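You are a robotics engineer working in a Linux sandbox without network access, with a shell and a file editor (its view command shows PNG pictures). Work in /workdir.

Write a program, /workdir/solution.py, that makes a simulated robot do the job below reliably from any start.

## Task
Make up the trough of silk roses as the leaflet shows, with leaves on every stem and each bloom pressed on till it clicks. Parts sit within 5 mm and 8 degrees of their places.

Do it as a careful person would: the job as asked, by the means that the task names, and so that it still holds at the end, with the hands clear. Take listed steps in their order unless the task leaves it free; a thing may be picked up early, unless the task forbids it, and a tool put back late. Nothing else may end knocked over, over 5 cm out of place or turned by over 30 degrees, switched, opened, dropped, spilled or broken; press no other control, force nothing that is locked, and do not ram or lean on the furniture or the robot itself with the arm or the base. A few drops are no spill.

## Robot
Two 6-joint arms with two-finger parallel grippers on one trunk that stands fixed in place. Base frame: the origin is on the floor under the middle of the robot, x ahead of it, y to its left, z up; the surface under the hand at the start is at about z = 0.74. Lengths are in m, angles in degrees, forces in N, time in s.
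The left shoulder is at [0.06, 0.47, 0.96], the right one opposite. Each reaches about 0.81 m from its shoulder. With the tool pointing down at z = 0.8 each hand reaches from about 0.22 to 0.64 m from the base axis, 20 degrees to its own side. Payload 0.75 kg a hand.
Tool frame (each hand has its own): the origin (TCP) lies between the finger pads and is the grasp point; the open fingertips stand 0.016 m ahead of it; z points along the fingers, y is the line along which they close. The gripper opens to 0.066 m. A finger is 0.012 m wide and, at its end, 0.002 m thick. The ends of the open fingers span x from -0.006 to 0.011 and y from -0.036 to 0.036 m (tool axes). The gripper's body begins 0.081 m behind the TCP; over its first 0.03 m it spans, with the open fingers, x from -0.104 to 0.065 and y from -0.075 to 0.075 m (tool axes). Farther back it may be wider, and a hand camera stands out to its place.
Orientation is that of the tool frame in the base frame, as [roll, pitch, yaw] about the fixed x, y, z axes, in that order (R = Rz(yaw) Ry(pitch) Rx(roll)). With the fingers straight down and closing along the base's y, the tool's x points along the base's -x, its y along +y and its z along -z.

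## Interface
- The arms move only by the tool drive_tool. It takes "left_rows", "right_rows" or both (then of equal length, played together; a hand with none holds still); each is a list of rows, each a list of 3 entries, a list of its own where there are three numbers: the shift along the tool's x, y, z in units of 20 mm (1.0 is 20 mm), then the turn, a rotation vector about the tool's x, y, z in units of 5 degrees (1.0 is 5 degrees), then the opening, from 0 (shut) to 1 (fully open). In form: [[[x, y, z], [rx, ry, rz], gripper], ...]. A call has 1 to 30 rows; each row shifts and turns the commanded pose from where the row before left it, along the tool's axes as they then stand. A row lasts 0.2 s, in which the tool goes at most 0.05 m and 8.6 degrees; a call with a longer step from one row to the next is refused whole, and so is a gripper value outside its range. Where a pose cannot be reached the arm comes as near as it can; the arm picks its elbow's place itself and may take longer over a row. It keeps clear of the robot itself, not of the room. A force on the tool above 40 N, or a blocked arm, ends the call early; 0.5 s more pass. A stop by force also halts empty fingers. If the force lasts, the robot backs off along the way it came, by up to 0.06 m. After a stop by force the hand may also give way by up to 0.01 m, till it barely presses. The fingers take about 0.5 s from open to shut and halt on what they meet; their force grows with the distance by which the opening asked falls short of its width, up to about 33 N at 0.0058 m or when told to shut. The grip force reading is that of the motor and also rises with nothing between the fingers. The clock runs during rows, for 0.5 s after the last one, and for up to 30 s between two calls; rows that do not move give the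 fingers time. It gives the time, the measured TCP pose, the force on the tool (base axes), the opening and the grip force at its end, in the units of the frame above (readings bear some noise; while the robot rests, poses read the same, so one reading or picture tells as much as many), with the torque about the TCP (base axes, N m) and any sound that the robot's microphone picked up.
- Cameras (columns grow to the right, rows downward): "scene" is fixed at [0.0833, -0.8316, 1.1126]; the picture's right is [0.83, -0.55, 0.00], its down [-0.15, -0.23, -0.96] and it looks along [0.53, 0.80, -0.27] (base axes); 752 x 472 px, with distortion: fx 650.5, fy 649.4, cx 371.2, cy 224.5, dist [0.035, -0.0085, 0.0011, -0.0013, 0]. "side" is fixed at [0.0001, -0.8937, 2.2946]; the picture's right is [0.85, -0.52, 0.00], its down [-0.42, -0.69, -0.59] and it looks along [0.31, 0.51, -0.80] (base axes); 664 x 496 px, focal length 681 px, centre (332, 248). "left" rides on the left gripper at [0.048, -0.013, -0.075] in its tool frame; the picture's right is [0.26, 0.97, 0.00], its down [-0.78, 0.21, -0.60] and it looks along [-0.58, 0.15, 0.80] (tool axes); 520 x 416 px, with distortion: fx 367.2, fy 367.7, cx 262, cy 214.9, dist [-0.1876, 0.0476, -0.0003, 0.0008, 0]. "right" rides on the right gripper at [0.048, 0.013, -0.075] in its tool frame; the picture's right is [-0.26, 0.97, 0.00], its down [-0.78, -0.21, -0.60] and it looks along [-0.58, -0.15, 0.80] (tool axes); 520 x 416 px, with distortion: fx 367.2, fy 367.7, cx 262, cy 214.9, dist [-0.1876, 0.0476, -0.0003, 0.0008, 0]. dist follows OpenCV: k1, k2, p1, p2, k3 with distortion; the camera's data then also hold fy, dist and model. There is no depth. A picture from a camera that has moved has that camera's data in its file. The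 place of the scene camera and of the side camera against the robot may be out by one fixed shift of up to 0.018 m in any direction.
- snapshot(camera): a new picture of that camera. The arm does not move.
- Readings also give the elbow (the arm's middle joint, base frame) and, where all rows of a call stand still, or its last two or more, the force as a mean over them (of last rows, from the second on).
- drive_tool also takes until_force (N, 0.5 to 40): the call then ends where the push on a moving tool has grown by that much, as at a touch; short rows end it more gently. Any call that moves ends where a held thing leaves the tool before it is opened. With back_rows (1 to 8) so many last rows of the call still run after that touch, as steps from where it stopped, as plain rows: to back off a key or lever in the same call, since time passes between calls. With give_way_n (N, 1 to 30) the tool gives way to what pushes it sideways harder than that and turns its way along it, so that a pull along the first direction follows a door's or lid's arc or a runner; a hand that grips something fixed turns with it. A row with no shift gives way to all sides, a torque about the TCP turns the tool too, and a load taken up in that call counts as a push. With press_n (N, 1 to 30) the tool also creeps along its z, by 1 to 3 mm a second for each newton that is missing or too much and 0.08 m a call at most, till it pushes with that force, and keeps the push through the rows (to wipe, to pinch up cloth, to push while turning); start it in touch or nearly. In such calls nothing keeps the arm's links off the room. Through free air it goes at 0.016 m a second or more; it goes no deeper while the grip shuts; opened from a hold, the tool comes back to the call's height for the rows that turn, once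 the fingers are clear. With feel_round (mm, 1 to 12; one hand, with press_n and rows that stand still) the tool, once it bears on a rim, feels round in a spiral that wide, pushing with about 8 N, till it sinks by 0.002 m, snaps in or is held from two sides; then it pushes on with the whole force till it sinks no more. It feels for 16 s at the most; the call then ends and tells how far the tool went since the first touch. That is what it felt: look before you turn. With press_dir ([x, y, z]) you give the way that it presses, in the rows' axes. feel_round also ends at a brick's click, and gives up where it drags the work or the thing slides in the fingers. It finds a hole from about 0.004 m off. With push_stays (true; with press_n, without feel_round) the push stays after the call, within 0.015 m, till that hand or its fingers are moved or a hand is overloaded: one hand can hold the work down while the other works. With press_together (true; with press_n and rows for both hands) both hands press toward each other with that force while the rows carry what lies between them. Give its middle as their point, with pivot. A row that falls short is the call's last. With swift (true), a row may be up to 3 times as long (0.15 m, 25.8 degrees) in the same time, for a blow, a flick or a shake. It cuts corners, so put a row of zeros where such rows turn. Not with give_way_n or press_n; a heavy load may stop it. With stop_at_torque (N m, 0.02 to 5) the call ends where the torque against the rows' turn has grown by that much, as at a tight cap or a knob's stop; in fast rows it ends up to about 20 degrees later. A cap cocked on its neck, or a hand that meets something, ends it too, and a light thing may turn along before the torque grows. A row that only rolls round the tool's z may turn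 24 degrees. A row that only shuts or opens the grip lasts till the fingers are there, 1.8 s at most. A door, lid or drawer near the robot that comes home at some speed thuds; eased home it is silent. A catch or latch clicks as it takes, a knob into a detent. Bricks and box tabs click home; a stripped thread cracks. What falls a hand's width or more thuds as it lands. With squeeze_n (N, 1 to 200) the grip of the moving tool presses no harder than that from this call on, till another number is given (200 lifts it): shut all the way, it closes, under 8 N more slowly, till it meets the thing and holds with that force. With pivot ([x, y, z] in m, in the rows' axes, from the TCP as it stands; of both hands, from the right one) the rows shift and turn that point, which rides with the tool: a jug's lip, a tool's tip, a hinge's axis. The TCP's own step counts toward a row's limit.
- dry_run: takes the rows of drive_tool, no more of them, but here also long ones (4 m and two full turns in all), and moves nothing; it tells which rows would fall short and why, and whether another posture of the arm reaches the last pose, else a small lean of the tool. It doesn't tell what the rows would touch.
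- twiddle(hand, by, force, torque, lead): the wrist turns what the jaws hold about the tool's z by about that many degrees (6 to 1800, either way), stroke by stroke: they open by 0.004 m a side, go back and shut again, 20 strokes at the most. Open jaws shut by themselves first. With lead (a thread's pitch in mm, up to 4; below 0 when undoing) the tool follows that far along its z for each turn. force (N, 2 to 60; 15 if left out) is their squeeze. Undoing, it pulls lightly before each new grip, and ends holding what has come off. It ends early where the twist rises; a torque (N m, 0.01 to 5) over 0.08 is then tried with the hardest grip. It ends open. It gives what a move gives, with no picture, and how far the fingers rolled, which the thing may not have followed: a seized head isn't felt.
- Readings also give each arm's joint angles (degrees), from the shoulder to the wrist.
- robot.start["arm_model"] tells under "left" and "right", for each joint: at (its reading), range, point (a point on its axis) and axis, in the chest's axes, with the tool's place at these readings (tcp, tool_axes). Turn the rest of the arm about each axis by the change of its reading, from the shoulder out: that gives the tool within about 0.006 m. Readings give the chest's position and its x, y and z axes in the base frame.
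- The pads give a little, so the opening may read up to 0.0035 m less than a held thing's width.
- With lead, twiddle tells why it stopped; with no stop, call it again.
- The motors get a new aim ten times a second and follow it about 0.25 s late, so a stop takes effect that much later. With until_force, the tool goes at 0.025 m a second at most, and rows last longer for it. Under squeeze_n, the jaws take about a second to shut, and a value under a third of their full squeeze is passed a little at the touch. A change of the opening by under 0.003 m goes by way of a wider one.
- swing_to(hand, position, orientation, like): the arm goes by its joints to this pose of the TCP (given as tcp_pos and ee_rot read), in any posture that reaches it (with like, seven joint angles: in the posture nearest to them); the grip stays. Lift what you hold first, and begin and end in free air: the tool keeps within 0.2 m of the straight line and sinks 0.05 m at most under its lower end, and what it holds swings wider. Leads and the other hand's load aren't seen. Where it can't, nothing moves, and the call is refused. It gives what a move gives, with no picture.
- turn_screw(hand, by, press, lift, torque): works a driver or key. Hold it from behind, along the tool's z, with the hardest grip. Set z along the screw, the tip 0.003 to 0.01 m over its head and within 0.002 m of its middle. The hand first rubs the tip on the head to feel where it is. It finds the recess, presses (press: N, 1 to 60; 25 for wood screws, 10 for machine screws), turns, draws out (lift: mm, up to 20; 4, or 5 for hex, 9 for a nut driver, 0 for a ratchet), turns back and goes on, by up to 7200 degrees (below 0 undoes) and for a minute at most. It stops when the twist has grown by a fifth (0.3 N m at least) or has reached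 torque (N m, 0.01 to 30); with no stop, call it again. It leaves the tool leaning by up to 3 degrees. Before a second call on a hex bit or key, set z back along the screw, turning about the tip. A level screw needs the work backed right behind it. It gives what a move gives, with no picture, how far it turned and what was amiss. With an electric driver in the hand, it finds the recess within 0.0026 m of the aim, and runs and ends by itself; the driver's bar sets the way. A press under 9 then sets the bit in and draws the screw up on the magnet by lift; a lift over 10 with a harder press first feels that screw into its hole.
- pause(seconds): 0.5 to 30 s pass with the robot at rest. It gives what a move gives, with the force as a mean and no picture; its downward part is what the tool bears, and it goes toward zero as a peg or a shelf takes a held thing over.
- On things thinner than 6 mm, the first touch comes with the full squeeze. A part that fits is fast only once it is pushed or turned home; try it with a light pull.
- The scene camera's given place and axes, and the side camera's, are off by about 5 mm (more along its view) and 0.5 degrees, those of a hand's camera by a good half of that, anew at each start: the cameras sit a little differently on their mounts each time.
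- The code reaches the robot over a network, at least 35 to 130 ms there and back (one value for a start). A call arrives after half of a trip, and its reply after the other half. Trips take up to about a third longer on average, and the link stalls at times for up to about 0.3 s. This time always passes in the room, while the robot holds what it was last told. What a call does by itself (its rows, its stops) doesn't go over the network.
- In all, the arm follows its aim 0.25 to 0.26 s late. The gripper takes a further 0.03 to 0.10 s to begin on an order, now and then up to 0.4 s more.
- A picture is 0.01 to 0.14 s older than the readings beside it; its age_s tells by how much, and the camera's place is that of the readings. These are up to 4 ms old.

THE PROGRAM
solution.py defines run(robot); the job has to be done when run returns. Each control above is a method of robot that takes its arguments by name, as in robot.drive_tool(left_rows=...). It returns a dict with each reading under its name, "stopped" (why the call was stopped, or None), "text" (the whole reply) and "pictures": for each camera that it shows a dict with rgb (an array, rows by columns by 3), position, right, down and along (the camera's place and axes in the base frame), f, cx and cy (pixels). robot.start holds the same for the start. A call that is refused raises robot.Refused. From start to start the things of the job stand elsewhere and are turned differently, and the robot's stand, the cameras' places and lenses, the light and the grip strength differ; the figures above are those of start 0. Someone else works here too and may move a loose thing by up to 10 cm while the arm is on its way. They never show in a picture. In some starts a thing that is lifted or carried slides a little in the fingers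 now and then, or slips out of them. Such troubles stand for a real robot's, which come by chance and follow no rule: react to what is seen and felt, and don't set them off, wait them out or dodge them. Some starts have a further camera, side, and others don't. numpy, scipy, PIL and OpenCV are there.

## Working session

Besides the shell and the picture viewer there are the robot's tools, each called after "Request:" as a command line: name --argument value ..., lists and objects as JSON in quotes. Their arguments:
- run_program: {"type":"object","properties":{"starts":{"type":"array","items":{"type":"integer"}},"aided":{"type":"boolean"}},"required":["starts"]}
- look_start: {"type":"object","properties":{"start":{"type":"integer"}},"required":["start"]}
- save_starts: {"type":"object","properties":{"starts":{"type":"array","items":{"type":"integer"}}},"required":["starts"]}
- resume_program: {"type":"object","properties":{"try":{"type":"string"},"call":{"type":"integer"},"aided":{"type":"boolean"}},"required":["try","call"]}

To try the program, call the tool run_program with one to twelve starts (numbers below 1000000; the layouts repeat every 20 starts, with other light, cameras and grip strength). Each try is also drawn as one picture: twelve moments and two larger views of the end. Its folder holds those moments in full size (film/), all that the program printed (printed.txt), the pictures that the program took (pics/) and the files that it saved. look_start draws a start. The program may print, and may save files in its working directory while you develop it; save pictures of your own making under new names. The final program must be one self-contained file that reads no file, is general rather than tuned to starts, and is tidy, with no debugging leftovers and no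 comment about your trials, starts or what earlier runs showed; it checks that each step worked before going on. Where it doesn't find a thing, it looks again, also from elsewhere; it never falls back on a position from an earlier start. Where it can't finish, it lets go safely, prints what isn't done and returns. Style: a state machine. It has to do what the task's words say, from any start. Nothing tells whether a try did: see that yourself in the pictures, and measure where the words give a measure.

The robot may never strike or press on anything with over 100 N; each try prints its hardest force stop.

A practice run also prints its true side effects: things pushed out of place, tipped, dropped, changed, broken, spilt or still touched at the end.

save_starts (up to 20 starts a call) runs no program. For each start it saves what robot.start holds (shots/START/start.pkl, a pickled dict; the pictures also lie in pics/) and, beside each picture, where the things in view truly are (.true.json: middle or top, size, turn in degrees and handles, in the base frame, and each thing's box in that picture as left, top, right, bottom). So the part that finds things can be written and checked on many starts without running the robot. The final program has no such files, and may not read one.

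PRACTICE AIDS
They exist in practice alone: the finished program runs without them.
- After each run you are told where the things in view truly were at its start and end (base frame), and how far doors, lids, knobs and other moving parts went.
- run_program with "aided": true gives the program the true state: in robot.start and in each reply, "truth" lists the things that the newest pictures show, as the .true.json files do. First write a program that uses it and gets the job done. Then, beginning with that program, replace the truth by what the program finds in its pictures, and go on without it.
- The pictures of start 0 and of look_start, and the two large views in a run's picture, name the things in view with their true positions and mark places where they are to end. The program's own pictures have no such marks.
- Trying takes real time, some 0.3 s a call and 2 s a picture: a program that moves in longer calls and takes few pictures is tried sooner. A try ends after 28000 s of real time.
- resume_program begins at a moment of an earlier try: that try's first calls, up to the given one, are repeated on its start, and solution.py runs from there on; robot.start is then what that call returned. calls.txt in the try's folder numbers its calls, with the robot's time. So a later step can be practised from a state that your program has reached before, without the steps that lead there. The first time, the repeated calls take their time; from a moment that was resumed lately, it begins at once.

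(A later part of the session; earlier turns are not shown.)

Request:
run_program --starts '[0,1,2,3,4,5,6,7]' --aided true

```text
start 0: the program ran to its end; ended at 929 s after 505 calls; force stops 0; side effects: none; picture: runs/030_start0/film.png
truly, at the start (base frame, m): stoneware trough middle [0.58, 0.01, 0.778], turned -90.0 degrees; green stem holder middle [0.46, 0.01, 0.776], turned -90.0 degrees; short stem middle [0.55, 0.343, 0.822], turned -90.0 degrees; leaf whorl middle [0.47, 0.405, 0.758], turned -90.0 degrees; medium stem middle [0.552, 0.416, 0.838], turned -90.0 degrees; leaf whorl middle [0.47, 0.33, 0.758], turned -73.0 degrees; long stem middle [0.618, 0.415, 0.853], turned -90.0 degrees; leaf whorl middle [0.47, 0.255, 0.758], turned -56.0 degrees; long stem middle [0.621, 0.271, 0.852], turned -90.0 degrees; leaf whorl middle [0.44, -0.235, 0.758], turned -39.0 degrees; medium stem middle [0.622, 0.344, 0.838], turned -90.0 degrees; leaf whorl middle [0.44, -0.31, 0.758], turned -22.0 degrees; short stem middle [0.55, 0.271, 0.822], turned -90.0 degrees; leaf whorl middle [0.44, -0.385, 0.758], turned -5.0 degrees; cream rose bloom middle [0.621, -0.235, 0.782], turned -90.0 degrees; red rose bloom middle [0.536, -0.388, 0.782], turned -40.0 degrees
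truly, at the end (base frame, m): stoneware trough middle [0.58, 0.01, 0.778], turned -90.0 degrees; green stem holder middle [0.579, 0.01, 0.796], turned -90.0 degrees; short stem middle [0.58, 0.16, 0.853], turned -93.0 degrees; leaf whorl middle [0.47, 0.405, 0.758], turned -90.0 degrees; medium stem middle [0.578, 0.101, 0.868], turned -99.0 degrees; leaf whorl middle [0.47, 0.33, 0.758], turned -73.0 degrees; long stem middle [0.618, 0.415, 0.853], turned -90.0 degrees; leaf whorl middle [0.47, 0.255, 0.758], turned -56.0 degrees; long stem middle [0.62, 0.271, 0.852], turned -90.0 degrees; leaf whorl middle [0.44, -0.235, 0.758], turned -39.0 degrees; medium stem middle [0.662, 0.2, 0.752], turned 89.0 degrees; leaf whorl middle [0.44, -0.31, 0.758], turned -22.0 degrees; short stem middle [0.578, -0.139, 0.853], turned -168.0 degrees; leaf whorl middle [0.44, -0.385, 0.758], turned -5.0 degrees; cream rose bloom middle [0.621, -0.235, 0.782], turned -90.0 degrees; red rose bloom middle [0.536, -0.388, 0.782], turned -40.0 degrees
left 15 t 928.7

start 1: the program ran to its end; ended at 1063 s after 589 calls; force stops 0; side effects: none; picture: runs/030_start1/film.png
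truly, at the start (base frame, m): stoneware trough middle [0.58, 0.01, 0.778], turned -90.0 degrees; green stem holder middle [0.46, 0.01, 0.776], turned -90.0 degrees; short stem middle [0.55, 0.343, 0.822], turned -90.0 degrees; leaf whorl middle [0.47, 0.405, 0.758], turned -90.0 degrees; medium stem middle [0.552, 0.416, 0.838], turned -90.0 degrees; leaf whorl middle [0.47, 0.33, 0.758], turned -73.0 degrees; long stem middle [0.618, 0.415, 0.853], turned -90.0 degrees; leaf whorl middle [0.47, 0.255, 0.758], turned -56.0 degrees; long stem middle [0.621, 0.271, 0.852], turned -90.0 degrees; leaf whorl middle [0.44, -0.235, 0.758], turned -39.0 degrees; medium stem middle [0.622, 0.344, 0.838], turned -90.0 degrees; leaf whorl middle [0.44, -0.31, 0.758], turned -22.0 degrees; short stem middle [0.55, 0.271, 0.822], turned -90.0 degrees; leaf whorl middle [0.44, -0.385, 0.758], turned -5.0 degrees; cream rose bloom middle [0.621, -0.235, 0.782], turned -90.0 degrees; red rose bloom middle [0.536, -0.388, 0.782], turned -40.0 degrees
truly, at the end (base frame, m): stoneware trough middle [0.58, 0.01, 0.778], turned -90.0 degrees; green stem holder middle [0.579, 0.009, 0.796], turned -90.0 degrees; short stem middle [0.58, 0.16, 0.853], turned -93.0 degrees; leaf whorl middle [0.47, 0.405, 0.758], turned -90.0 degrees; medium stem middle [0.581, 0.101, 0.868], turned 56.0 degrees; leaf whorl middle [0.47, 0.33, 0.758], turned -73.0 degrees; long stem middle [0.618, 0.415, 0.853], turned -90.0 degrees; leaf whorl middle [0.47, 0.255, 0.758], turned -56.0 degrees; long stem middle [0.618, 0.27, 0.853], turned -90.0 degrees; leaf whorl middle [0.44, -0.235, 0.758], turned -39.0 degrees; medium stem middle [0.633, 0.276, 0.788], turned -159.0 degrees; leaf whorl middle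 [0.44, -0.31, 0.758], turned -22.0 degrees; short stem middle [0.579, -0.141, 0.853], turned -168.0 degrees; leaf whorl middle [0.44, -0.385, 0.758], turned -5.0 degrees; cream rose bloom middle [0.621, -0.235, 0.782], turned -90.0 degrees; red rose bloom middle [0.536, -0.388, 0.782], turned -40.0 degrees
left 15 t 1062.8

start 2: the program ran to its end; ended at 1382 s after 764 calls; force stops 0; side effects: none; picture: runs/030_start2/film.png
truly, at the start (base frame, m): stoneware trough middle [0.58, 0.01, 0.778], turned -90.0 degrees; green stem holder middle [0.46, 0.01, 0.776], turned -90.0 degrees; short stem middle [0.55, 0.343, 0.822], turned -90.0 degrees; leaf whorl middle [0.47, 0.405, 0.758], turned -90.0 degrees; medium stem middle [0.551, 0.417, 0.838], turned -90.0 degrees; leaf whorl middle [0.47, 0.33, 0.758], turned -73.0 degrees; long stem middle [0.618, 0.415, 0.853], turned -90.0 degrees; leaf whorl middle [0.47, 0.255, 0.758], turned -56.0 degrees; long stem middle [0.621, 0.271, 0.852], turned -90.0 degrees; leaf whorl middle [0.44, -0.235, 0.758], turned -39.0 degrees; medium stem middle [0.621, 0.345, 0.838], turned -90.0 degrees; leaf whorl middle [0.44, -0.31, 0.758], turned -22.0 degrees; short stem middle [0.55, 0.271, 0.822], turned -90.0 degrees; leaf whorl middle [0.44, -0.385, 0.758], turned -5.0 degrees; cream rose bloom middle [0.621, -0.235, 0.782], turned -90.0 degrees; red rose bloom middle [0.536, -0.388, 0.782], turned -40.0 degrees
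truly, at the end (base frame, m): stoneware trough middle [0.58, 0.01, 0.778], turned -90.0 degrees; green stem holder middle [0.58, 0.01, 0.796], turned -90.0 degrees; short stem middle [0.58, 0.161, 0.853], turned -93.0 degrees; leaf whorl middle [0.47, 0.405, 0.758], turned -90.0 degrees; medium stem middle [0.582, 0.101, 0.868], turned -101.0 degrees; leaf whorl middle [0.47, 0.33, 0.758], turned -73.0 degrees; long stem middle [0.59, 0.311, 0.789], turned -78.0 degrees; leaf whorl middle [0.47, 0.255, 0.758], turned -56.0 degrees; long stem middle [0.58, 0.04, 0.883], turned -89.0 degrees; leaf whorl middle [0.44, -0.235, 0.758], turned -39.0 degrees; medium stem middle [0.579, -0.078, 0.868], turned 115.0 degrees; leaf whorl middle [0.44, -0.31, 0.758], turned -22.0 degrees; short stem middle [0.579, -0.14, 0.853], turned 51.0 degrees; leaf whorl middle [0.44, -0.385, 0.758], turned -5.0 degrees; cream rose bloom middle [0.621, -0.235, 0.782], turned -90.0 degrees; red rose bloom middle [0.536, -0.388, 0.782], turned -40.0 degrees
left 13 t 1382.4

start 3: the program ran to its end; ended at 958 s after 519 calls; force stops 0; side effects: none; picture: runs/030_start3/film.png
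truly, at the start (base frame, m): stoneware trough middle [0.58, 0.01, 0.778], turned -90.0 degrees; green stem holder middle [0.46, 0.01, 0.776], turned -90.0 degrees; short stem middle [0.55, 0.343, 0.822], turned -90.0 degrees; leaf whorl middle [0.47, 0.405, 0.758], turned -90.0 degrees; medium stem middle [0.552, 0.416, 0.838], turned -90.0 degrees; leaf whorl middle [0.47, 0.33, 0.758], turned -73.0 degrees; long stem middle [0.618, 0.415, 0.853], turned -90.0 degrees; leaf whorl middle [0.47, 0.255, 0.758], turned -56.0 degrees; long stem middle [0.621, 0.271, 0.852], turned -90.0 degrees; leaf whorl middle [0.44, -0.235, 0.758], turned -39.0 degrees; medium stem middle [0.622, 0.344, 0.838], turned -90.0 degrees; leaf whorl middle [0.44, -0.31, 0.758], turned -22.0 degrees; short stem middle [0.55, 0.271, 0.822], turned -90.0 degrees; leaf whorl middle [0.44, -0.385, 0.758], turned -5.0 degrees; cream rose bloom middle [0.621, -0.235, 0.782], turned -90.0 degrees; red rose bloom middle [0.536, -0.388, 0.782], turned -40.0 degrees
truly, at the end (base frame, m): stoneware trough middle [0.58, 0.01, 0.778], turned -90.0 degrees; green stem holder middle [0.581, 0.009, 0.796], turned -90.0 degrees; short stem middle [0.693, 0.314, 0.766], turned -87.0 degrees; leaf whorl middle [0.47, 0.405, 0.758], turned -90.0 degrees; medium stem middle [0.552, 0.416, 0.838], turned -90.0 degrees; leaf whorl middle [0.47, 0.33, 0.758], turned -73.0 degrees; long stem middle [0.618, 0.415, 0.853], turned -90.0 degrees; leaf whorl middle [0.47, 0.255, 0.758], turned -56.0 degrees; long stem middle [0.62, 0.271, 0.852], turned -90.0 degrees; leaf whorl middle [0.44, -0.235, 0.758], turned -39.0 degrees; medium stem middle [0.622, 0.344, 0.838], turned -90.0 degrees; leaf whorl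 middle [0.44, -0.31, 0.758], turned -22.0 degrees; short stem middle [0.58, 0.159, 0.853], turned -109.0 degrees; leaf whorl middle [0.44, -0.385, 0.758], turned -5.0 degrees; cream rose bloom middle [0.621, -0.235, 0.782], turned -90.0 degrees; red rose bloom middle [0.536, -0.388, 0.782], turned -40.0 degrees
left 17 t 958.1

start 4: the program ran to its end; ended at 890 s after 505 calls; force stops 0; side effects: none; picture: runs/030_start4/film.png
truly, at the start (base frame, m): stoneware trough middle [0.578, 0.006, 0.778], turned -90.0 degrees; green stem holder middle [0.458, 0.006, 0.776], turned -90.0 degrees; short stem middle [0.549, 0.339, 0.822], turned -90.0 degrees; leaf whorl middle [0.469, 0.401, 0.758], turned -90.0 degrees; medium stem middle [0.551, 0.412, 0.838], turned -90.0 degrees; leaf whorl middle [0.469, 0.326, 0.758], turned -73.0 degrees; long stem middle [0.617, 0.41, 0.853], turned -90.0 degrees; leaf whorl middle [0.469, 0.251, 0.758], turned -56.0 degrees; long stem middle [0.619, 0.266, 0.852], turned -90.0 degrees; leaf whorl middle [0.437, -0.239, 0.758], turned -39.0 degrees; medium stem middle [0.621, 0.34, 0.838], turned -90.0 degrees; leaf whorl middle [0.436, -0.314, 0.758], turned -22.0 degrees; short stem middle [0.549, 0.267, 0.822], turned -90.0 degrees; leaf whorl middle [0.436, -0.389, 0.758], turned -5.0 degrees; cream rose bloom middle [0.618, -0.24, 0.782], turned -90.0 degrees; red rose bloom middle [0.532, -0.392, 0.782], turned -40.0 degrees
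truly, at the end (base frame, m): stoneware trough middle [0.578, 0.006, 0.778], turned -90.0 degrees; green stem holder middle [0.577, 0.006, 0.796], turned -90.0 degrees; short stem middle [0.577, 0.156, 0.853], turned -94.0 degrees; leaf whorl middle [0.469, 0.401, 0.758], turned -90.0 degrees; medium stem middle [0.577, 0.096, 0.868], turned -99.0 degrees; leaf whorl middle [0.469, 0.326, 0.758], turned -73.0 degrees; long stem middle [0.617, 0.41, 0.853], turned -90.0 degrees; leaf whorl middle [0.469, 0.251, 0.758], turned -56.0 degrees; long stem middle [0.619, 0.266, 0.852], turned -90.0 degrees; leaf whorl middle [0.437, -0.239, 0.758], turned -39.0 degrees; medium stem middle [0.546, 0.336, 0.837], turned -95.0 degrees; leaf whorl middle [0.436, -0.314, 0.758], turned -22.0 degrees; short stem middle [0.576, -0.144, 0.853], turned -165.0 degrees; leaf whorl middle [0.436, -0.389, 0.758], turned -5.0 degrees; cream rose bloom middle [0.618, -0.24, 0.782], turned -90.0 degrees; red rose bloom middle [0.532, -0.392, 0.782], turned -40.0 degrees
left 15 t 890.2

start 5: the program ran to its end; ended at 905 s after 510 calls; force stops 0; side effects: none; picture: runs/030_start5/film.png
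truly, at the start (base frame, m): stoneware trough middle [0.58, 0.01, 0.778], turned -90.0 degrees; green stem holder middle [0.46, 0.01, 0.776], turned -90.0 degrees; short stem middle [0.55, 0.343, 0.822], turned -90.0 degrees; leaf whorl middle [0.47, 0.405, 0.758], turned -90.0 degrees; medium stem middle [0.551, 0.417, 0.838], turned -90.0 degrees; leaf whorl middle [0.47, 0.33, 0.758], turned -73.0 degrees; long stem middle [0.618, 0.415, 0.853], turned -90.0 degrees; leaf whorl middle [0.47, 0.255, 0.758], turned -56.0 degrees; long stem middle [0.621, 0.271, 0.852], turned -90.0 degrees; leaf whorl middle [0.44, -0.235, 0.758], turned -39.0 degrees; medium stem middle [0.621, 0.345, 0.838], turned -90.0 degrees; leaf whorl middle [0.44, -0.31, 0.758], turned -22.0 degrees; short stem middle [0.55, 0.271, 0.822], turned -90.0 degrees; leaf whorl middle [0.44, -0.385, 0.758], turned -5.0 degrees; cream rose bloom middle [0.621, -0.235, 0.782], turned -90.0 degrees; red rose bloom middle [0.536, -0.388, 0.782], turned -40.0 degrees
truly, at the end (base frame, m): stoneware trough middle [0.58, 0.01, 0.778], turned -90.0 degrees; green stem holder middle [0.58, 0.01, 0.796], turned -90.0 degrees; short stem middle [0.579, 0.161, 0.853], turned -92.0 degrees; leaf whorl middle [0.47, 0.405, 0.758], turned -90.0 degrees; medium stem middle [0.58, 0.1, 0.868], turned -98.0 degrees; leaf whorl middle [0.47, 0.33, 0.758], turned -73.0 degrees; long stem middle [0.618, 0.415, 0.853], turned -90.0 degrees; leaf whorl middle [0.47, 0.255, 0.758], turned -56.0 degrees; long stem middle [0.62, 0.271, 0.852], turned -90.0 degrees; leaf whorl middle [0.44, -0.235, 0.758], turned -39.0 degrees; medium stem middle [0.728, 0.312, 0.749], turned -112.0 degrees; leaf whorl middle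 [0.44, -0.31, 0.758], turned -22.0 degrees; short stem middle [0.58, -0.141, 0.853], turned -164.0 degrees; leaf whorl middle [0.44, -0.385, 0.758], turned -5.0 degrees; cream rose bloom middle [0.621, -0.235, 0.782], turned -90.0 degrees; red rose bloom middle [0.536, -0.388, 0.782], turned -40.0 degrees
left 15 t 904.5

start 6: the program ran to its end; ended at 1061 s after 594 calls; force stops 0; side effects: none; picture: runs/030_start6/film.png
truly, at the start (base frame, m): stoneware trough middle [0.58, 0.01, 0.778], turned -90.0 degrees; green stem holder middle [0.46, 0.01, 0.776], turned -90.0 degrees; short stem middle [0.55, 0.343, 0.822], turned -90.0 degrees; leaf whorl middle [0.47, 0.405, 0.758], turned -90.0 degrees; medium stem middle [0.552, 0.416, 0.838], turned -90.0 degrees; leaf whorl middle [0.47, 0.33, 0.758], turned -73.0 degrees; long stem middle [0.618, 0.415, 0.853], turned -90.0 degrees; leaf whorl middle [0.47, 0.255, 0.758], turned -56.0 degrees; long stem middle [0.621, 0.271, 0.852], turned -90.0 degrees; leaf whorl middle [0.44, -0.235, 0.758], turned -39.0 degrees; medium stem middle [0.622, 0.344, 0.838], turned -90.0 degrees; leaf whorl middle [0.44, -0.31, 0.758], turned -22.0 degrees; short stem middle [0.55, 0.271, 0.822], turned -90.0 degrees; leaf whorl middle [0.44, -0.385, 0.758], turned -5.0 degrees; cream rose bloom middle [0.621, -0.235, 0.782], turned -90.0 degrees; red rose bloom middle [0.536, -0.388, 0.782], turned -40.0 degrees
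truly, at the end (base frame, m): stoneware trough middle [0.58, 0.01, 0.778], turned -90.0 degrees; green stem holder middle [0.581, 0.01, 0.796], turned -90.0 degrees; short stem middle [0.582, 0.159, 0.853], turned -95.0 degrees; leaf whorl middle [0.47, 0.405, 0.758], turned -90.0 degrees; medium stem middle [0.581, 0.1, 0.868], turned 84.0 degrees; leaf whorl middle [0.47, 0.33, 0.758], turned -73.0 degrees; long stem middle [0.618, 0.415, 0.853], turned -90.0 degrees; leaf whorl middle [0.47, 0.255, 0.758], turned -56.0 degrees; long stem middle [0.62, 0.271, 0.852], turned -90.0 degrees; leaf whorl middle [0.44, -0.235, 0.758], turned -39.0 degrees; medium stem middle [0.718, 0.318, 0.749], turned -129.0 degrees; leaf whorl middle [0.44, -0.31, 0.758], turned -22.0 degrees; short stem middle [0.581, -0.14, 0.853], turned -160.0 degrees; leaf whorl middle [0.44, -0.385, 0.758], turned -5.0 degrees; cream rose bloom middle [0.621, -0.235, 0.782], turned -90.0 degrees; red rose bloom middle [0.536, -0.388, 0.782], turned -40.0 degrees
left 15 t 1060.5

start 7: the program ran to its end; ended at 878 s after 503 calls; force stops 0; side effects: none; picture: runs/030_start7/film.png
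truly, at the start (base frame, m): stoneware trough middle [0.58, 0.01, 0.778], turned -90.0 degrees; green stem holder middle [0.46, 0.01, 0.776], turned -90.0 degrees; short stem middle [0.55, 0.343, 0.822], turned -90.0 degrees; leaf whorl middle [0.47, 0.405, 0.758], turned -90.0 degrees; medium stem middle [0.551, 0.417, 0.838], turned -90.0 degrees; leaf whorl middle [0.47, 0.33, 0.758], turned -73.0 degrees; long stem middle [0.618, 0.415, 0.853], turned -90.0 degrees; leaf whorl middle [0.47, 0.255, 0.758], turned -56.0 degrees; long stem middle [0.621, 0.271, 0.852], turned -90.0 degrees; leaf whorl middle [0.44, -0.235, 0.758], turned -39.0 degrees; medium stem middle [0.621, 0.345, 0.838], turned -90.0 degrees; leaf whorl middle [0.44, -0.31, 0.758], turned -22.0 degrees; short stem middle [0.55, 0.271, 0.822], turned -90.0 degrees; leaf whorl middle [0.44, -0.385, 0.758], turned -5.0 degrees; cream rose bloom middle [0.621, -0.235, 0.782], turned -90.0 degrees; red rose bloom middle [0.536, -0.388, 0.782], turned -40.0 degrees
truly, at the end (base frame, m): stoneware trough middle [0.58, 0.01, 0.778], turned -90.0 degrees; green stem holder middle [0.581, 0.011, 0.796], turned -90.0 degrees; short stem middle [0.58, 0.161, 0.853], turned -93.0 degrees; leaf whorl middle [0.47, 0.405, 0.758], turned -90.0 degrees; medium stem middle [0.58, 0.101, 0.868], turned -98.0 degrees; leaf whorl middle [0.47, 0.33, 0.758], turned -73.0 degrees; long stem middle [0.618, 0.415, 0.853], turned -90.0 degrees; leaf whorl middle [0.47, 0.255, 0.758], turned -56.0 degrees; long stem middle [0.62, 0.271, 0.852], turned -90.0 degrees; leaf whorl middle [0.44, -0.235, 0.758], turned -39.0 degrees; medium stem middle [0.638, 0.206, 0.754], turned 71.0 degrees; leaf whorl middle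 [0.44, -0.31, 0.758], turned -22.0 degrees; short stem middle [0.58, -0.139, 0.853], turned -164.0 degrees; leaf whorl middle [0.44, -0.385, 0.758], turned -5.0 degrees; cream rose bloom middle [0.621, -0.235, 0.782], turned -90.0 degrees; red rose bloom middle [0.536, -0.388, 0.782], turned -40.0 degrees
left 15 t 878.1
```

```bash
cd /workdir && for s in 0 1 2 3 4 5 6 7; do echo "== $s"; grep "INJECT\|FOUND\|PRINT\|Error" runs/030_start$s/log.txt | grep -v "left the tool" | uniq | cut -c1-110; done; grep -A14 "INJECT" runs/030_start6/log.txt | head -30 | cut -c1-170
```

```text
== 0
INJECT ('stem', 'medium', 4) [0.553 0.285 0.845]
PRINT choose: no medium stem is found
FOUND cream bloom 0.08 [646.3 197.7  -3.2] 58 -6
PRINT choose: no medium stem is found
== 1
INJECT ('stem', 'medium', 1) [0.561 0.23  0.848]
FOUND medium stem 1.0 [549.2 225.6   2.2] 88 -159
INJECT ('stem', 'medium', 4) [0.594 0.334 0.926]
PRINT choose: no medium stem is found
FOUND cream bloom 0.08 [654.4 233.6  34.8] 151 -21
PRINT choose: no medium stem is found
== 2
PRINT seat_holder: the holder catches on the trough
INJECT ('stem', 'short', 5) [0.452 0.057 0.854]
FOUND short stem 0.97 [450.8  67.    3.1] 89 95
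INJECT ('stem', 'long', 2) [0.65  0.331 0.914]
PRINT choose: no long stem is found
== 3
INJECT ('stem', 'short', 0) [0.566 0.313 0.866]
PRINT choose: no short stem is found
== 4
INJECT ('stem', 'medium', 4) [0.553 0.341 0.844]
PRINT choose: no medium stem is found
== 5
INJECT ('stem', 'medium', 4) [0.548 0.338 0.837]
PRINT choose: no medium stem is found
== 6
INJECT ('stem', 'medium', 1) [0.54  0.155 0.899]
FOUND medium stem 1.0 [530.7 155.4   2.9] 89 174
INJECT ('stem', 'medium', 4) [0.551 0.315 0.842]
PRINT choose: no medium stem is found
== 7
INJECT ('stem', 'medium', 4) [0.549 0.286 0.84 ]
FOUND medium stem 0.58 [558.3 233.2   2.4] 89 -19
PRINT choose: no medium stem can be reached
FOUND medium stem 0.53 [558.8 233.    1.9] 89 -19
PRINT choose: no medium stem can be reached
FOUND medium stem 0.56 [559.1 233.1   1.7] 89 -19
PRINT choose: no medium stem can be reached
FOUND medium stem 0.58 [558.3 233.2   2.4] 89 -19
PRINT choose: no medium stem can be reached
INJECT ('stem', 'medium', 1) [0.54  0.155 0.899]
   call 153 drive_tool t 270.7 | None | ['heard: thud, thud']
PRINT approach: the held thing left the tool
151 approach->recover t=272 cpu 0.3 w 0.0 hold [1.2 0.  0.3] dip 21.9 
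154 recover->search t=289 cpu 0.3 
164 search->choose t=406 cpu 21.1 
FOUND medium stem 1.0 [530.7 155.4   2.9] 89 174
238 choose->pick t=406 cpu 0.3 ('stem', 'medium', 1) cost 11.7 from [0.531 0.155] left dip 8 spin 0 pass approach q [  40.   34.   87.   -6.   55. -142.]
238 pick->approach t=442 cpu 0.2 w 0.0044 hold [0.4 0.  0.1] dip 7.9 
246 approach->align t=456 cpu 0.5 spin -14 [ 45.  37.  94.  47. -41. -33.] [ 40.  52.  45.  20.  55. -44.]
250 align->press t=463 cpu 0.2 w 0.0048 hold [-0.5  0.1  0.1] dip 8.4 true-est [ 0.6 -0.5 -0.3] tilt 1/0.1 views 2
256 press->release t=470 cpu 0.1 w 0.0048 hold [-0.5  0.1  0.1] dip 8.4  depth [-0.9  0.5 39.2]
259 release->let_go t=473 cpu 0.0 w 0.0048 hold [-0.5  0.1  0.1] dip 8.4 
261 let_go->verify t=477 cpu 0.0 
265 verify->choose t=477 cpu 0.1 stem 1 views 2 top off [-0.5 -0.4  0.1] foot [ 0.5 -0.3] bias [0. 0.] true-est [ 0.   0.1 -0.9] tilt 0/0.4 | 
--
INJECT ('stem', 'medium', 4) [0.551 0.315 0.842]
PRINT hand_over: the held thing left the tool
272 hand_over->recover t=496 cpu 0.5 w 0.0 hold [1.3 0.  0.1] dip 21.9 
275 recover->search t=510 cpu 0.3 
283 search->choose t=626 cpu 21.9 
PRINT choose: no medium stem is found
357 choose->recover t=626 cpu 0.0 
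357 recover->search t=650 cpu 0.1 
362 search->choose t=767 cpu 36.4 
PRINT choose: no medium stem is found
436 choose->recover t=767 cpu 0.0 
436 recover->search t=802 cpu 0.1 
441 search->choose t=919 cpu 22.2 
PRINT choose: no medium stem is found
```

```bash
cd /workdir; ls; wc -l src/*; cat dev/mk.sh; ls runs | tail -20
```

```text
dev
pics
runs
shots
solution.py
src
start0
tmp
    97 src/a_geom.py
   209 src/b_arm.py
   116 src/c_view.py
   162 src/d_cal.py
   466 src/e_find.py
   168 src/g_rig.py
   321 src/h_plan.py
   484 src/j_job.py
  2023 total
#!/bin/bash
cd /workdir; cat src/[a-y]_*.py dev/devbase.py "$@" > solution.py; python -c "import ast;ast.parse(open('solution.py').read())"
027_start147
027_start148
027_start149
027_start150
027_start151
028_start141
029_start0
029_start1
029_start2
029_start3
029_start4
029_start5
030_start0
030_start1
030_start2
030_start3
030_start4
030_start5
030_start6
030_start7
```

```bash
cd /workdir; cat src/a_geom.py src/b_arm.py
```

```text
from collections import Counter, namedtuple
from contextlib import suppress
from functools import cache, cached_property

import cv2
import numpy as np
from scipy.ndimage import map_coordinates, maximum_filter
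from scipy.spatial.distance import cdist
from scipy.spatial.transform import Rotation

DEG = np.pi / 180
UP = np.array([0.0, 0.0, 1.0])
HANDS = ("left", "right")
OTHER = {"left": "right", "right": "left"}
SIDE = {"left": 1, "right": -1}

# Sizes of the kit's things, in m.
TROUGH_MOUTH, TROUGH_HEIGHT, TROUGH_FLOOR = (0.352, 0.042), 0.058, 0.02
HOLDER_HEIGHT, HOLE_PITCH, HOLE_DEPTH = 0.0553, 0.06, 0.04
STEM_LENGTH = {"short": 0.139, "medium": 0.169, "long": 0.199}
STEM_RADIUS, PIN_RADIUS, PIN_LENGTH, COLLAR_BELOW_TOP = 0.003, 0.0018, 0.01, 0.043
HUB_RADIUS, WHORL_HEIGHT = 0.006, 0.018
CALYX_RADIUS, CALYX_HEIGHT, SEPAL_FLARE, BLOOM_HEIGHT = 0.0055, 0.0103, 0.68, 0.041
RACK_FLOOR, PEG_HEIGHT = 0.004, 0.012


# ---------------------------------------------------------------- geometry

def unit(v):
    v = np.asarray(v, float)
    return v / np.linalg.norm(v, axis=-1, keepdims=True)


def cross(a, b):
    return a[..., [1, 2, 0]] * b[..., [2, 0, 1]] - a[..., [2, 0, 1]] * b[..., [1, 2, 0]]


def rot(vector):
    return cv2.Rodrigues(np.asarray(vector, float))[0]


def rotvec(R):
    return Rotation.from_matrix(R).as_rotvec()


def orthonormal(M):
    u, _, vt = np.linalg.svd(M)
    return u @ vt


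def heading(degrees):
    return np.array([np.cos(degrees * DEG), np.sin(degrees * DEG), 0.0])


def tilted(tilt, azimuth):
    return UP * np.cos(tilt * DEG) + heading(azimuth) * np.sin(tilt * DEG)


def bearing(v):
    return np.arctan2(v[1], v[0]) / DEG


def tool_axes(azimuth, dip, roll=0.0):
    """Fingers pointing along an azimuth, dipped below the level; the camera is on the lower side."""
    z = heading(azimuth) * np.cos(dip * DEG) - UP * np.sin(dip * DEG)
    y = heading(azimuth + 90)
    return np.column_stack([cross(y, z), y, z]) @ rot(UP * roll * DEG)


def frame(axis, forward):
    """Axes with z along an axis and x as near to a forward direction as it can be."""
    side = unit(cross(axis, forward))
    return np.column_stack([cross(side, axis), side, axis])


def angle_between(a, b):
    return np.arccos(np.clip(unit(a) @ unit(b), -1, 1)) / DEG


def placed(balls, p, R):
    """Balls (x, y, z, radius) given in a frame of their own, in the outer frame."""
    return np.c_[p + balls[:, :3] @ R.T, balls[:, 3]]


def chain_of_balls(start, end, radius, step):
    count = int(np.linalg.norm(end - start) / step) + 2
    return np.c_[np.linspace(start, end, count), np.full(count, radius)]


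def gap(balls, others):
    return (cdist(balls[:, :3], others[:, :3]) - balls[:, 3:] - others[:, 3]).min()


def grid(x, y, z):
    return np.stack(np.broadcast_arrays(x[:, None], y[None, :], z), -1)


# ---------------------------------------------------------------- arms

JOINTS = [0, 1, 3, 4, 5, 6]
# Errors of an arm, found anew by the survey: joint zeros, camera shift and turn on its mount,
# shift and tilt of the arm's foot.
ZERO, CAM_SHIFT, CAM_TURN, FOOT_SHIFT, FOOT_TILT = slice(0, 6), slice(6, 9), slice(9, 12), slice(12, 15), slice(15, 17)
ERROR_SPREAD = np.r_[np.array([1, 0.6, 0.6, 2.5, 1.5, 2]) * DEG, [0.003] * 3, [0.35 * DEG] * 3,
                     [0.005] * 3, [0.1 * DEG] * 2]
LINK_MASS = np.array([0, 0.8, 0.7, 0.4, 0.3, 0.6])
# How far a joint's command must lead it: constant, per N m of weight, friction, friction per N m.
LEAD = DEG * np.array([[0, 0, 0.13, 0], [0, -0.125, 0.55, 0.075], [0, -0.11, 0.2, 0.04],
                       [0, -1.2, 0.13, 0], [0, -0.1, 0.25, 0], [0, 0, 0.24, 0]])
LEAD_SPREAD = DEG * np.array([[0.03, 0, 0.05, 0], [0.1, 0.02, 0.15, 0.02], [0.1, 0.02, 0.1, 0.02],
                              [0.1, 0.3, 0.05, 0], [0.1, 0.2, 0.1, 0], [0.05, 0, 0.05, 0]])
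LEAD_NOISE = DEG * np.array([0.06, 0.08, 0.15, 0.5, 0.22, 0.5])
LEAD_DRIFT = DEG * np.array([0.22, 0.65, 0.55, 0.4, 0.35, 0.35])
JOINT_SLACK = DEG * np.array([0.015, 0.03, 0.04, 0.3, 0.08, 0.3])
OPEN = 0.066


def hand_balls(side):
    """Balls (x, y, z, radius) that fill a shut hand, and which way each moves as the fingers open."""
    finger = [[x, 0.012, -0.06, 0.015] for x in (-0.01, 0.01)]
    for z in (0.0125, 0.006, -0.002, -0.011, -0.021, -0.033, -0.046):
        back = 0.0153 - z
        radius = min(0.002 + 0.2 * back, 0.013)
        finger += [[x, radius, z, radius] for x in np.linspace(-0.001 - 0.38 * back + radius, 0.008 + 0.35 * back - radius, 3)]
    body = [[x, y, -0.085, 0.016] for x in (-0.011, 0.011) for y in np.linspace(-0.062, 0.062, 7)]
    body += [[0.054, -0.013 * side, -0.08, 0.014], [0.035, -0.013 * side, -0.083, 0.01], [-0.052, 0, -0.122, 0.018],
             [-0.085, 0.008, -0.118, 0.026], [-0.085, -0.008, -0.118, 0.026],
             [0, 0, -0.122, 0.036], [0, 0, -0.162, 0.044]]
    balls = np.vstack([finger, np.array(finger) * [1, -1, 1, 1], body])
    return balls, np.outer(np.repeat([0.5, -0.5, 0], [len(finger), len(finger), len(body)]), [0, 1, 0, 0])


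class Arm:
    """One arm: its kinematics, its calibration and the friction of its joints."""

    def __init__(self, start, hand):
        model, chest = start["arm_model"][hand], np.array(start["chest position"])
        self.hand = hand
        self.at = np.array(model["at"])[JOINTS] * DEG
        self.limits = np.array(model["range"])[JOINTS] * DEG
        self.points = np.array(model["point"])[JOINTS] + chest
        self.axes = unit(np.array(model["axis"])[JOINTS])
        self.tcp = np.array(model["tcp"]) + chest
        self.tool = orthonormal(np.array(model["tool_axes"]).T)
        self.shoulder = self.points[1]
        self.error = np.zeros(len(ERROR_SPREAD))
        self.lead_terms = LEAD.copy()
        self.lead_cov = np.array([np.diag(s ** 2) for s in LEAD_SPREAD])
        self.grip = 1.0
        self.hull, self.spread = hand_balls(SIDE[hand])
        self.read(start)
        self.aim(self.q)
        p, R = self.chain(self.q)[:2]
        camera = start["pictures"][hand]
        self.mount = (R.T @ (camera["position"] - p),
                      R.T @ orthonormal(np.column_stack([camera[k] for k in ("right", "down", "along")])))

    def chain(self, q):
        """Tool place and axes by the maker's model, with each joint's point and axis."""
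        R, t, points, axes = np.eye(3), np.zeros(3), [], []
        for point, axis, angle in zip(self.points, self.axes, q - self.at):
            points.append(R @ point + t)
            axes.append(R @ axis)
            turn = rot(axis * angle)
            t, R = t + R @ (point - turn @ point), R @ turn
        return R @ self.tcp + t, R @ self.tool, np.array(points), np.array(axes)

    def weight(self, q):
        """Torque of the arm's own weight about each joint."""
        p, R, points, axes = self.chain(q)
        centres = np.vstack([points[1], (points[1:5] + points[2:6]) / 2, p - 0.11 * R[:, 2]])
        moments = np.triu(np.tile(LINK_MASS, (6, 1)))
        levers = moments @ centres - moments.sum(1)[:, None] * points
        return (cross(levers, -9.8 * UP) * axes).sum(1)

    def true_chain(self, q):
        e = self.error
        p, R, points, axes = self.chain(q + e[ZERO])
        tilt = rot(np.r_[e[FOOT_TILT], 0])
        origin = self.shoulder + e[FOOT_SHIFT] - tilt @ self.shoulder
        return tilt @ p + origin, tilt @ R, points @ tilt.T + origin, axes @ tilt.T

    def pose(self, q=None):
        """Where the tool truly is."""
        return self.true_chain(self.q if q is None else q)[:2]

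    def true_mount(self):
        return self.mount[0] + self.error[CAM_SHIFT], rot(self.error[CAM_TURN]) @ self.mount[1]

    def camera(self, q):
        p, R = self.pose(q)
        place, axes = self.true_mount()
        return p + R @ place, R @ axes

    def solve(self, p, R, q=None, true=True):
        """Joint readings that put the tool at a pose, and how far short they fall."""
        q = np.array(self.q if q is None else q)
        for _ in range(60):
            now, axes_now, points, axes = self.true_chain(q) if true else self.chain(q)
            miss = np.r_[p - now, 0.2 * rotvec(R @ axes_now.T)]
            if np.linalg.norm(miss) < 2e-5:
                break
            J = np.vstack([cross(axes, now - points).T, 0.2 * axes.T])
            step = np.linalg.solve(J.T @ J + 1e-5 * np.eye(6), J.T @ miss)
            q = np.clip(q + step * min(1, 0.3 / np.abs(step).max()), *self.limits.T)
        return q, np.linalg.norm(miss)

    def shifted(self, point, place):
        """Joint readings that bring a point of the tool to a place near by, with the wrist as it is."""
        q = self.q.copy()
        for _ in range(4):
            p, R, points, axes = self.true_chain(q)
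            now = p + R @ point
            q[:3] += np.linalg.solve(cross(axes[:3], now - points[:3]).T, place - now)
        return q

    def postures(self, p, R):
        """The postures that reach a pose, with the wrist bent down and up."""
        upper, fore, hand = self.points[2] - self.shoulder, self.points[4] - self.points[2], self.tcp - self.points[4]
        a, b = np.linalg.norm([upper, fore], axis=1)
        reach = p - np.linalg.norm(hand) * R[:, 2] - self.shoulder - self.error[FOOT_SHIFT]
        span = np.linalg.norm(reach)
        if not 0.24 < span < a + b - 0.012:
            return []
        rise = np.arcsin(reach[2] / span) + np.arccos((a * a + span * span - b * b) / (2 * a * span))
        bend = np.arccos((span * span - a * a - b * b) / (2 * a * b))
        q = np.zeros(6)
        q[:3] = self.at[:3] + [np.arctan2(cross(fore, reach)[2], fore[:2] @ reach[:2]) * self.axes[0, 2],
                               np.arctan2(upper[2], upper @ heading(bearing(fore))) - rise,
                               bend - angle_between(upper, fore) * DEG]
        _, straight, _, axes = self.chain(q)
        M = straight.T @ R
        found = []
        for way in (1, -1):
            wrist = np.array([np.arctan2(way * M[1, 2], way * M[0, 2]), way * np.arccos(np.clip(M[2, 2], -1, 1)),
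                              np.arctan2(way * M[2, 1], -way * M[2, 0])])
            q[3:] = wrist * np.sign((axes[3:] * straight.T[[2, 1, 2]]).sum(1))
            found.append(q - self.error[ZERO])
        return [q for q in found if (np.abs(q - self.limits.mean(1)) < np.diff(self.limits)[:, 0] / 2 - 10 * DEG).all()]

    def balls(self, q, width, load=()):
        """Balls that fill the hand, the forearm and a load given in the tool's frame."""
        p, R, points, _ = self.true_chain(q)
        hand = np.vstack([self.hull + width * self.spread, np.reshape(load, (-1, 4))])
        return np.vstack([placed(hand, p, R), chain_of_balls(points[4], points[2], 0.038, 0.04)])

    def azimuth(self, point):
        return bearing(point - self.shoulder)

    def read(self, reply):
        """Joint angles from all readings together, which is finer than the angles' own readings."""
        h = self.hand
        told = np.array(reply[h + "_joint angles"])[JOINTS] * DEG
        R = Rotation.from_euler("xyz", reply[h + "_ee_rot"], degrees=True).as_matrix()
        p, axes_now, points, axes = self.chain(told)
        J = np.vstack([cross(axes, p - points).T / 1e-4, axes.T / 6e-4, np.eye(6) / 1e-3])
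        miss = np.r_[(reply[h + "_tcp_pos"] - p) / 1e-4, rotvec(R @ axes_now.T) / 6e-4, np.zeros(6)]
        self.q = told + np.linalg.lstsq(J, miss, rcond=None)[0]
        self.width = reply[h + "_gripper_width"]
        self.force = np.array(reply[h + "_wrist_force"])

    def aim(self, command):
        self.command = command
        self.commanded = self.chain(command)[:2]

    def lead_basis(self, q, sense):
        weight = self.weight(q)
        return np.c_[np.ones(6), weight, sense, sense * np.abs(weight)]

    def lead(self, q, sense):
        return (self.lead_basis(q, sense) * self.lead_terms).sum(1)

    def learn(self, before, command, sense):
        """Update the friction terms of the joints that a free move has just driven."""
        basis, moved = self.lead_basis(self.q, sense), self.q - before
        for j in np.flatnonzero(sense):
            P = self.lead_cov[j]
            P[0, 0] += (0.015 * DEG) ** 2 + (min(np.abs(moved).max(), 0.5) * 0.1 * DEG) ** 2
            surprise = command[j] - self.q[j] - basis[j] @ self.lead_terms[j]
            if abs(surprise) < 0.6 * DEG + 2 * LEAD_NOISE[j] and (
                    moved[j] * sense[j] > 0.05 * DEG or surprise * sense[j] > 0):
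                gain = P @ basis[j] / (basis[j] @ P @ basis[j] + LEAD_NOISE[j] ** 2)
                self.lead_terms[j] += gain * surprise
                P -= np.outer(gain, basis[j] @ P)
        self.lead_terms[:, 0] = np.clip(self.lead_terms[:, 0], -LEAD_DRIFT, LEAD_DRIFT)

    def commands(self, postures):
        """Joint commands that lead each joint by its friction along a list of postures."""
        held, sense, out = self.q, np.zeros(6), []
        for q in postures:
            moves = np.abs(q - held) > JOINT_SLACK
            sense = np.where(moves, np.sign(q - held), sense)
            held = np.where(moves | ((q - held) * sense > 0), q, held)
            out.append(held + self.lead(held, sense))
        return out, sense

    def rows(self, commands):
        out = []
        for command in commands:
            p0, R0 = self.commanded
            self.aim(command)
            p, R = self.commanded
            out.append([(R0.T @ (p - p0) / 0.02).tolist(), (rotvec(R0.T @ R) / DEG / 5).tolist(), self.grip])
        return out
```

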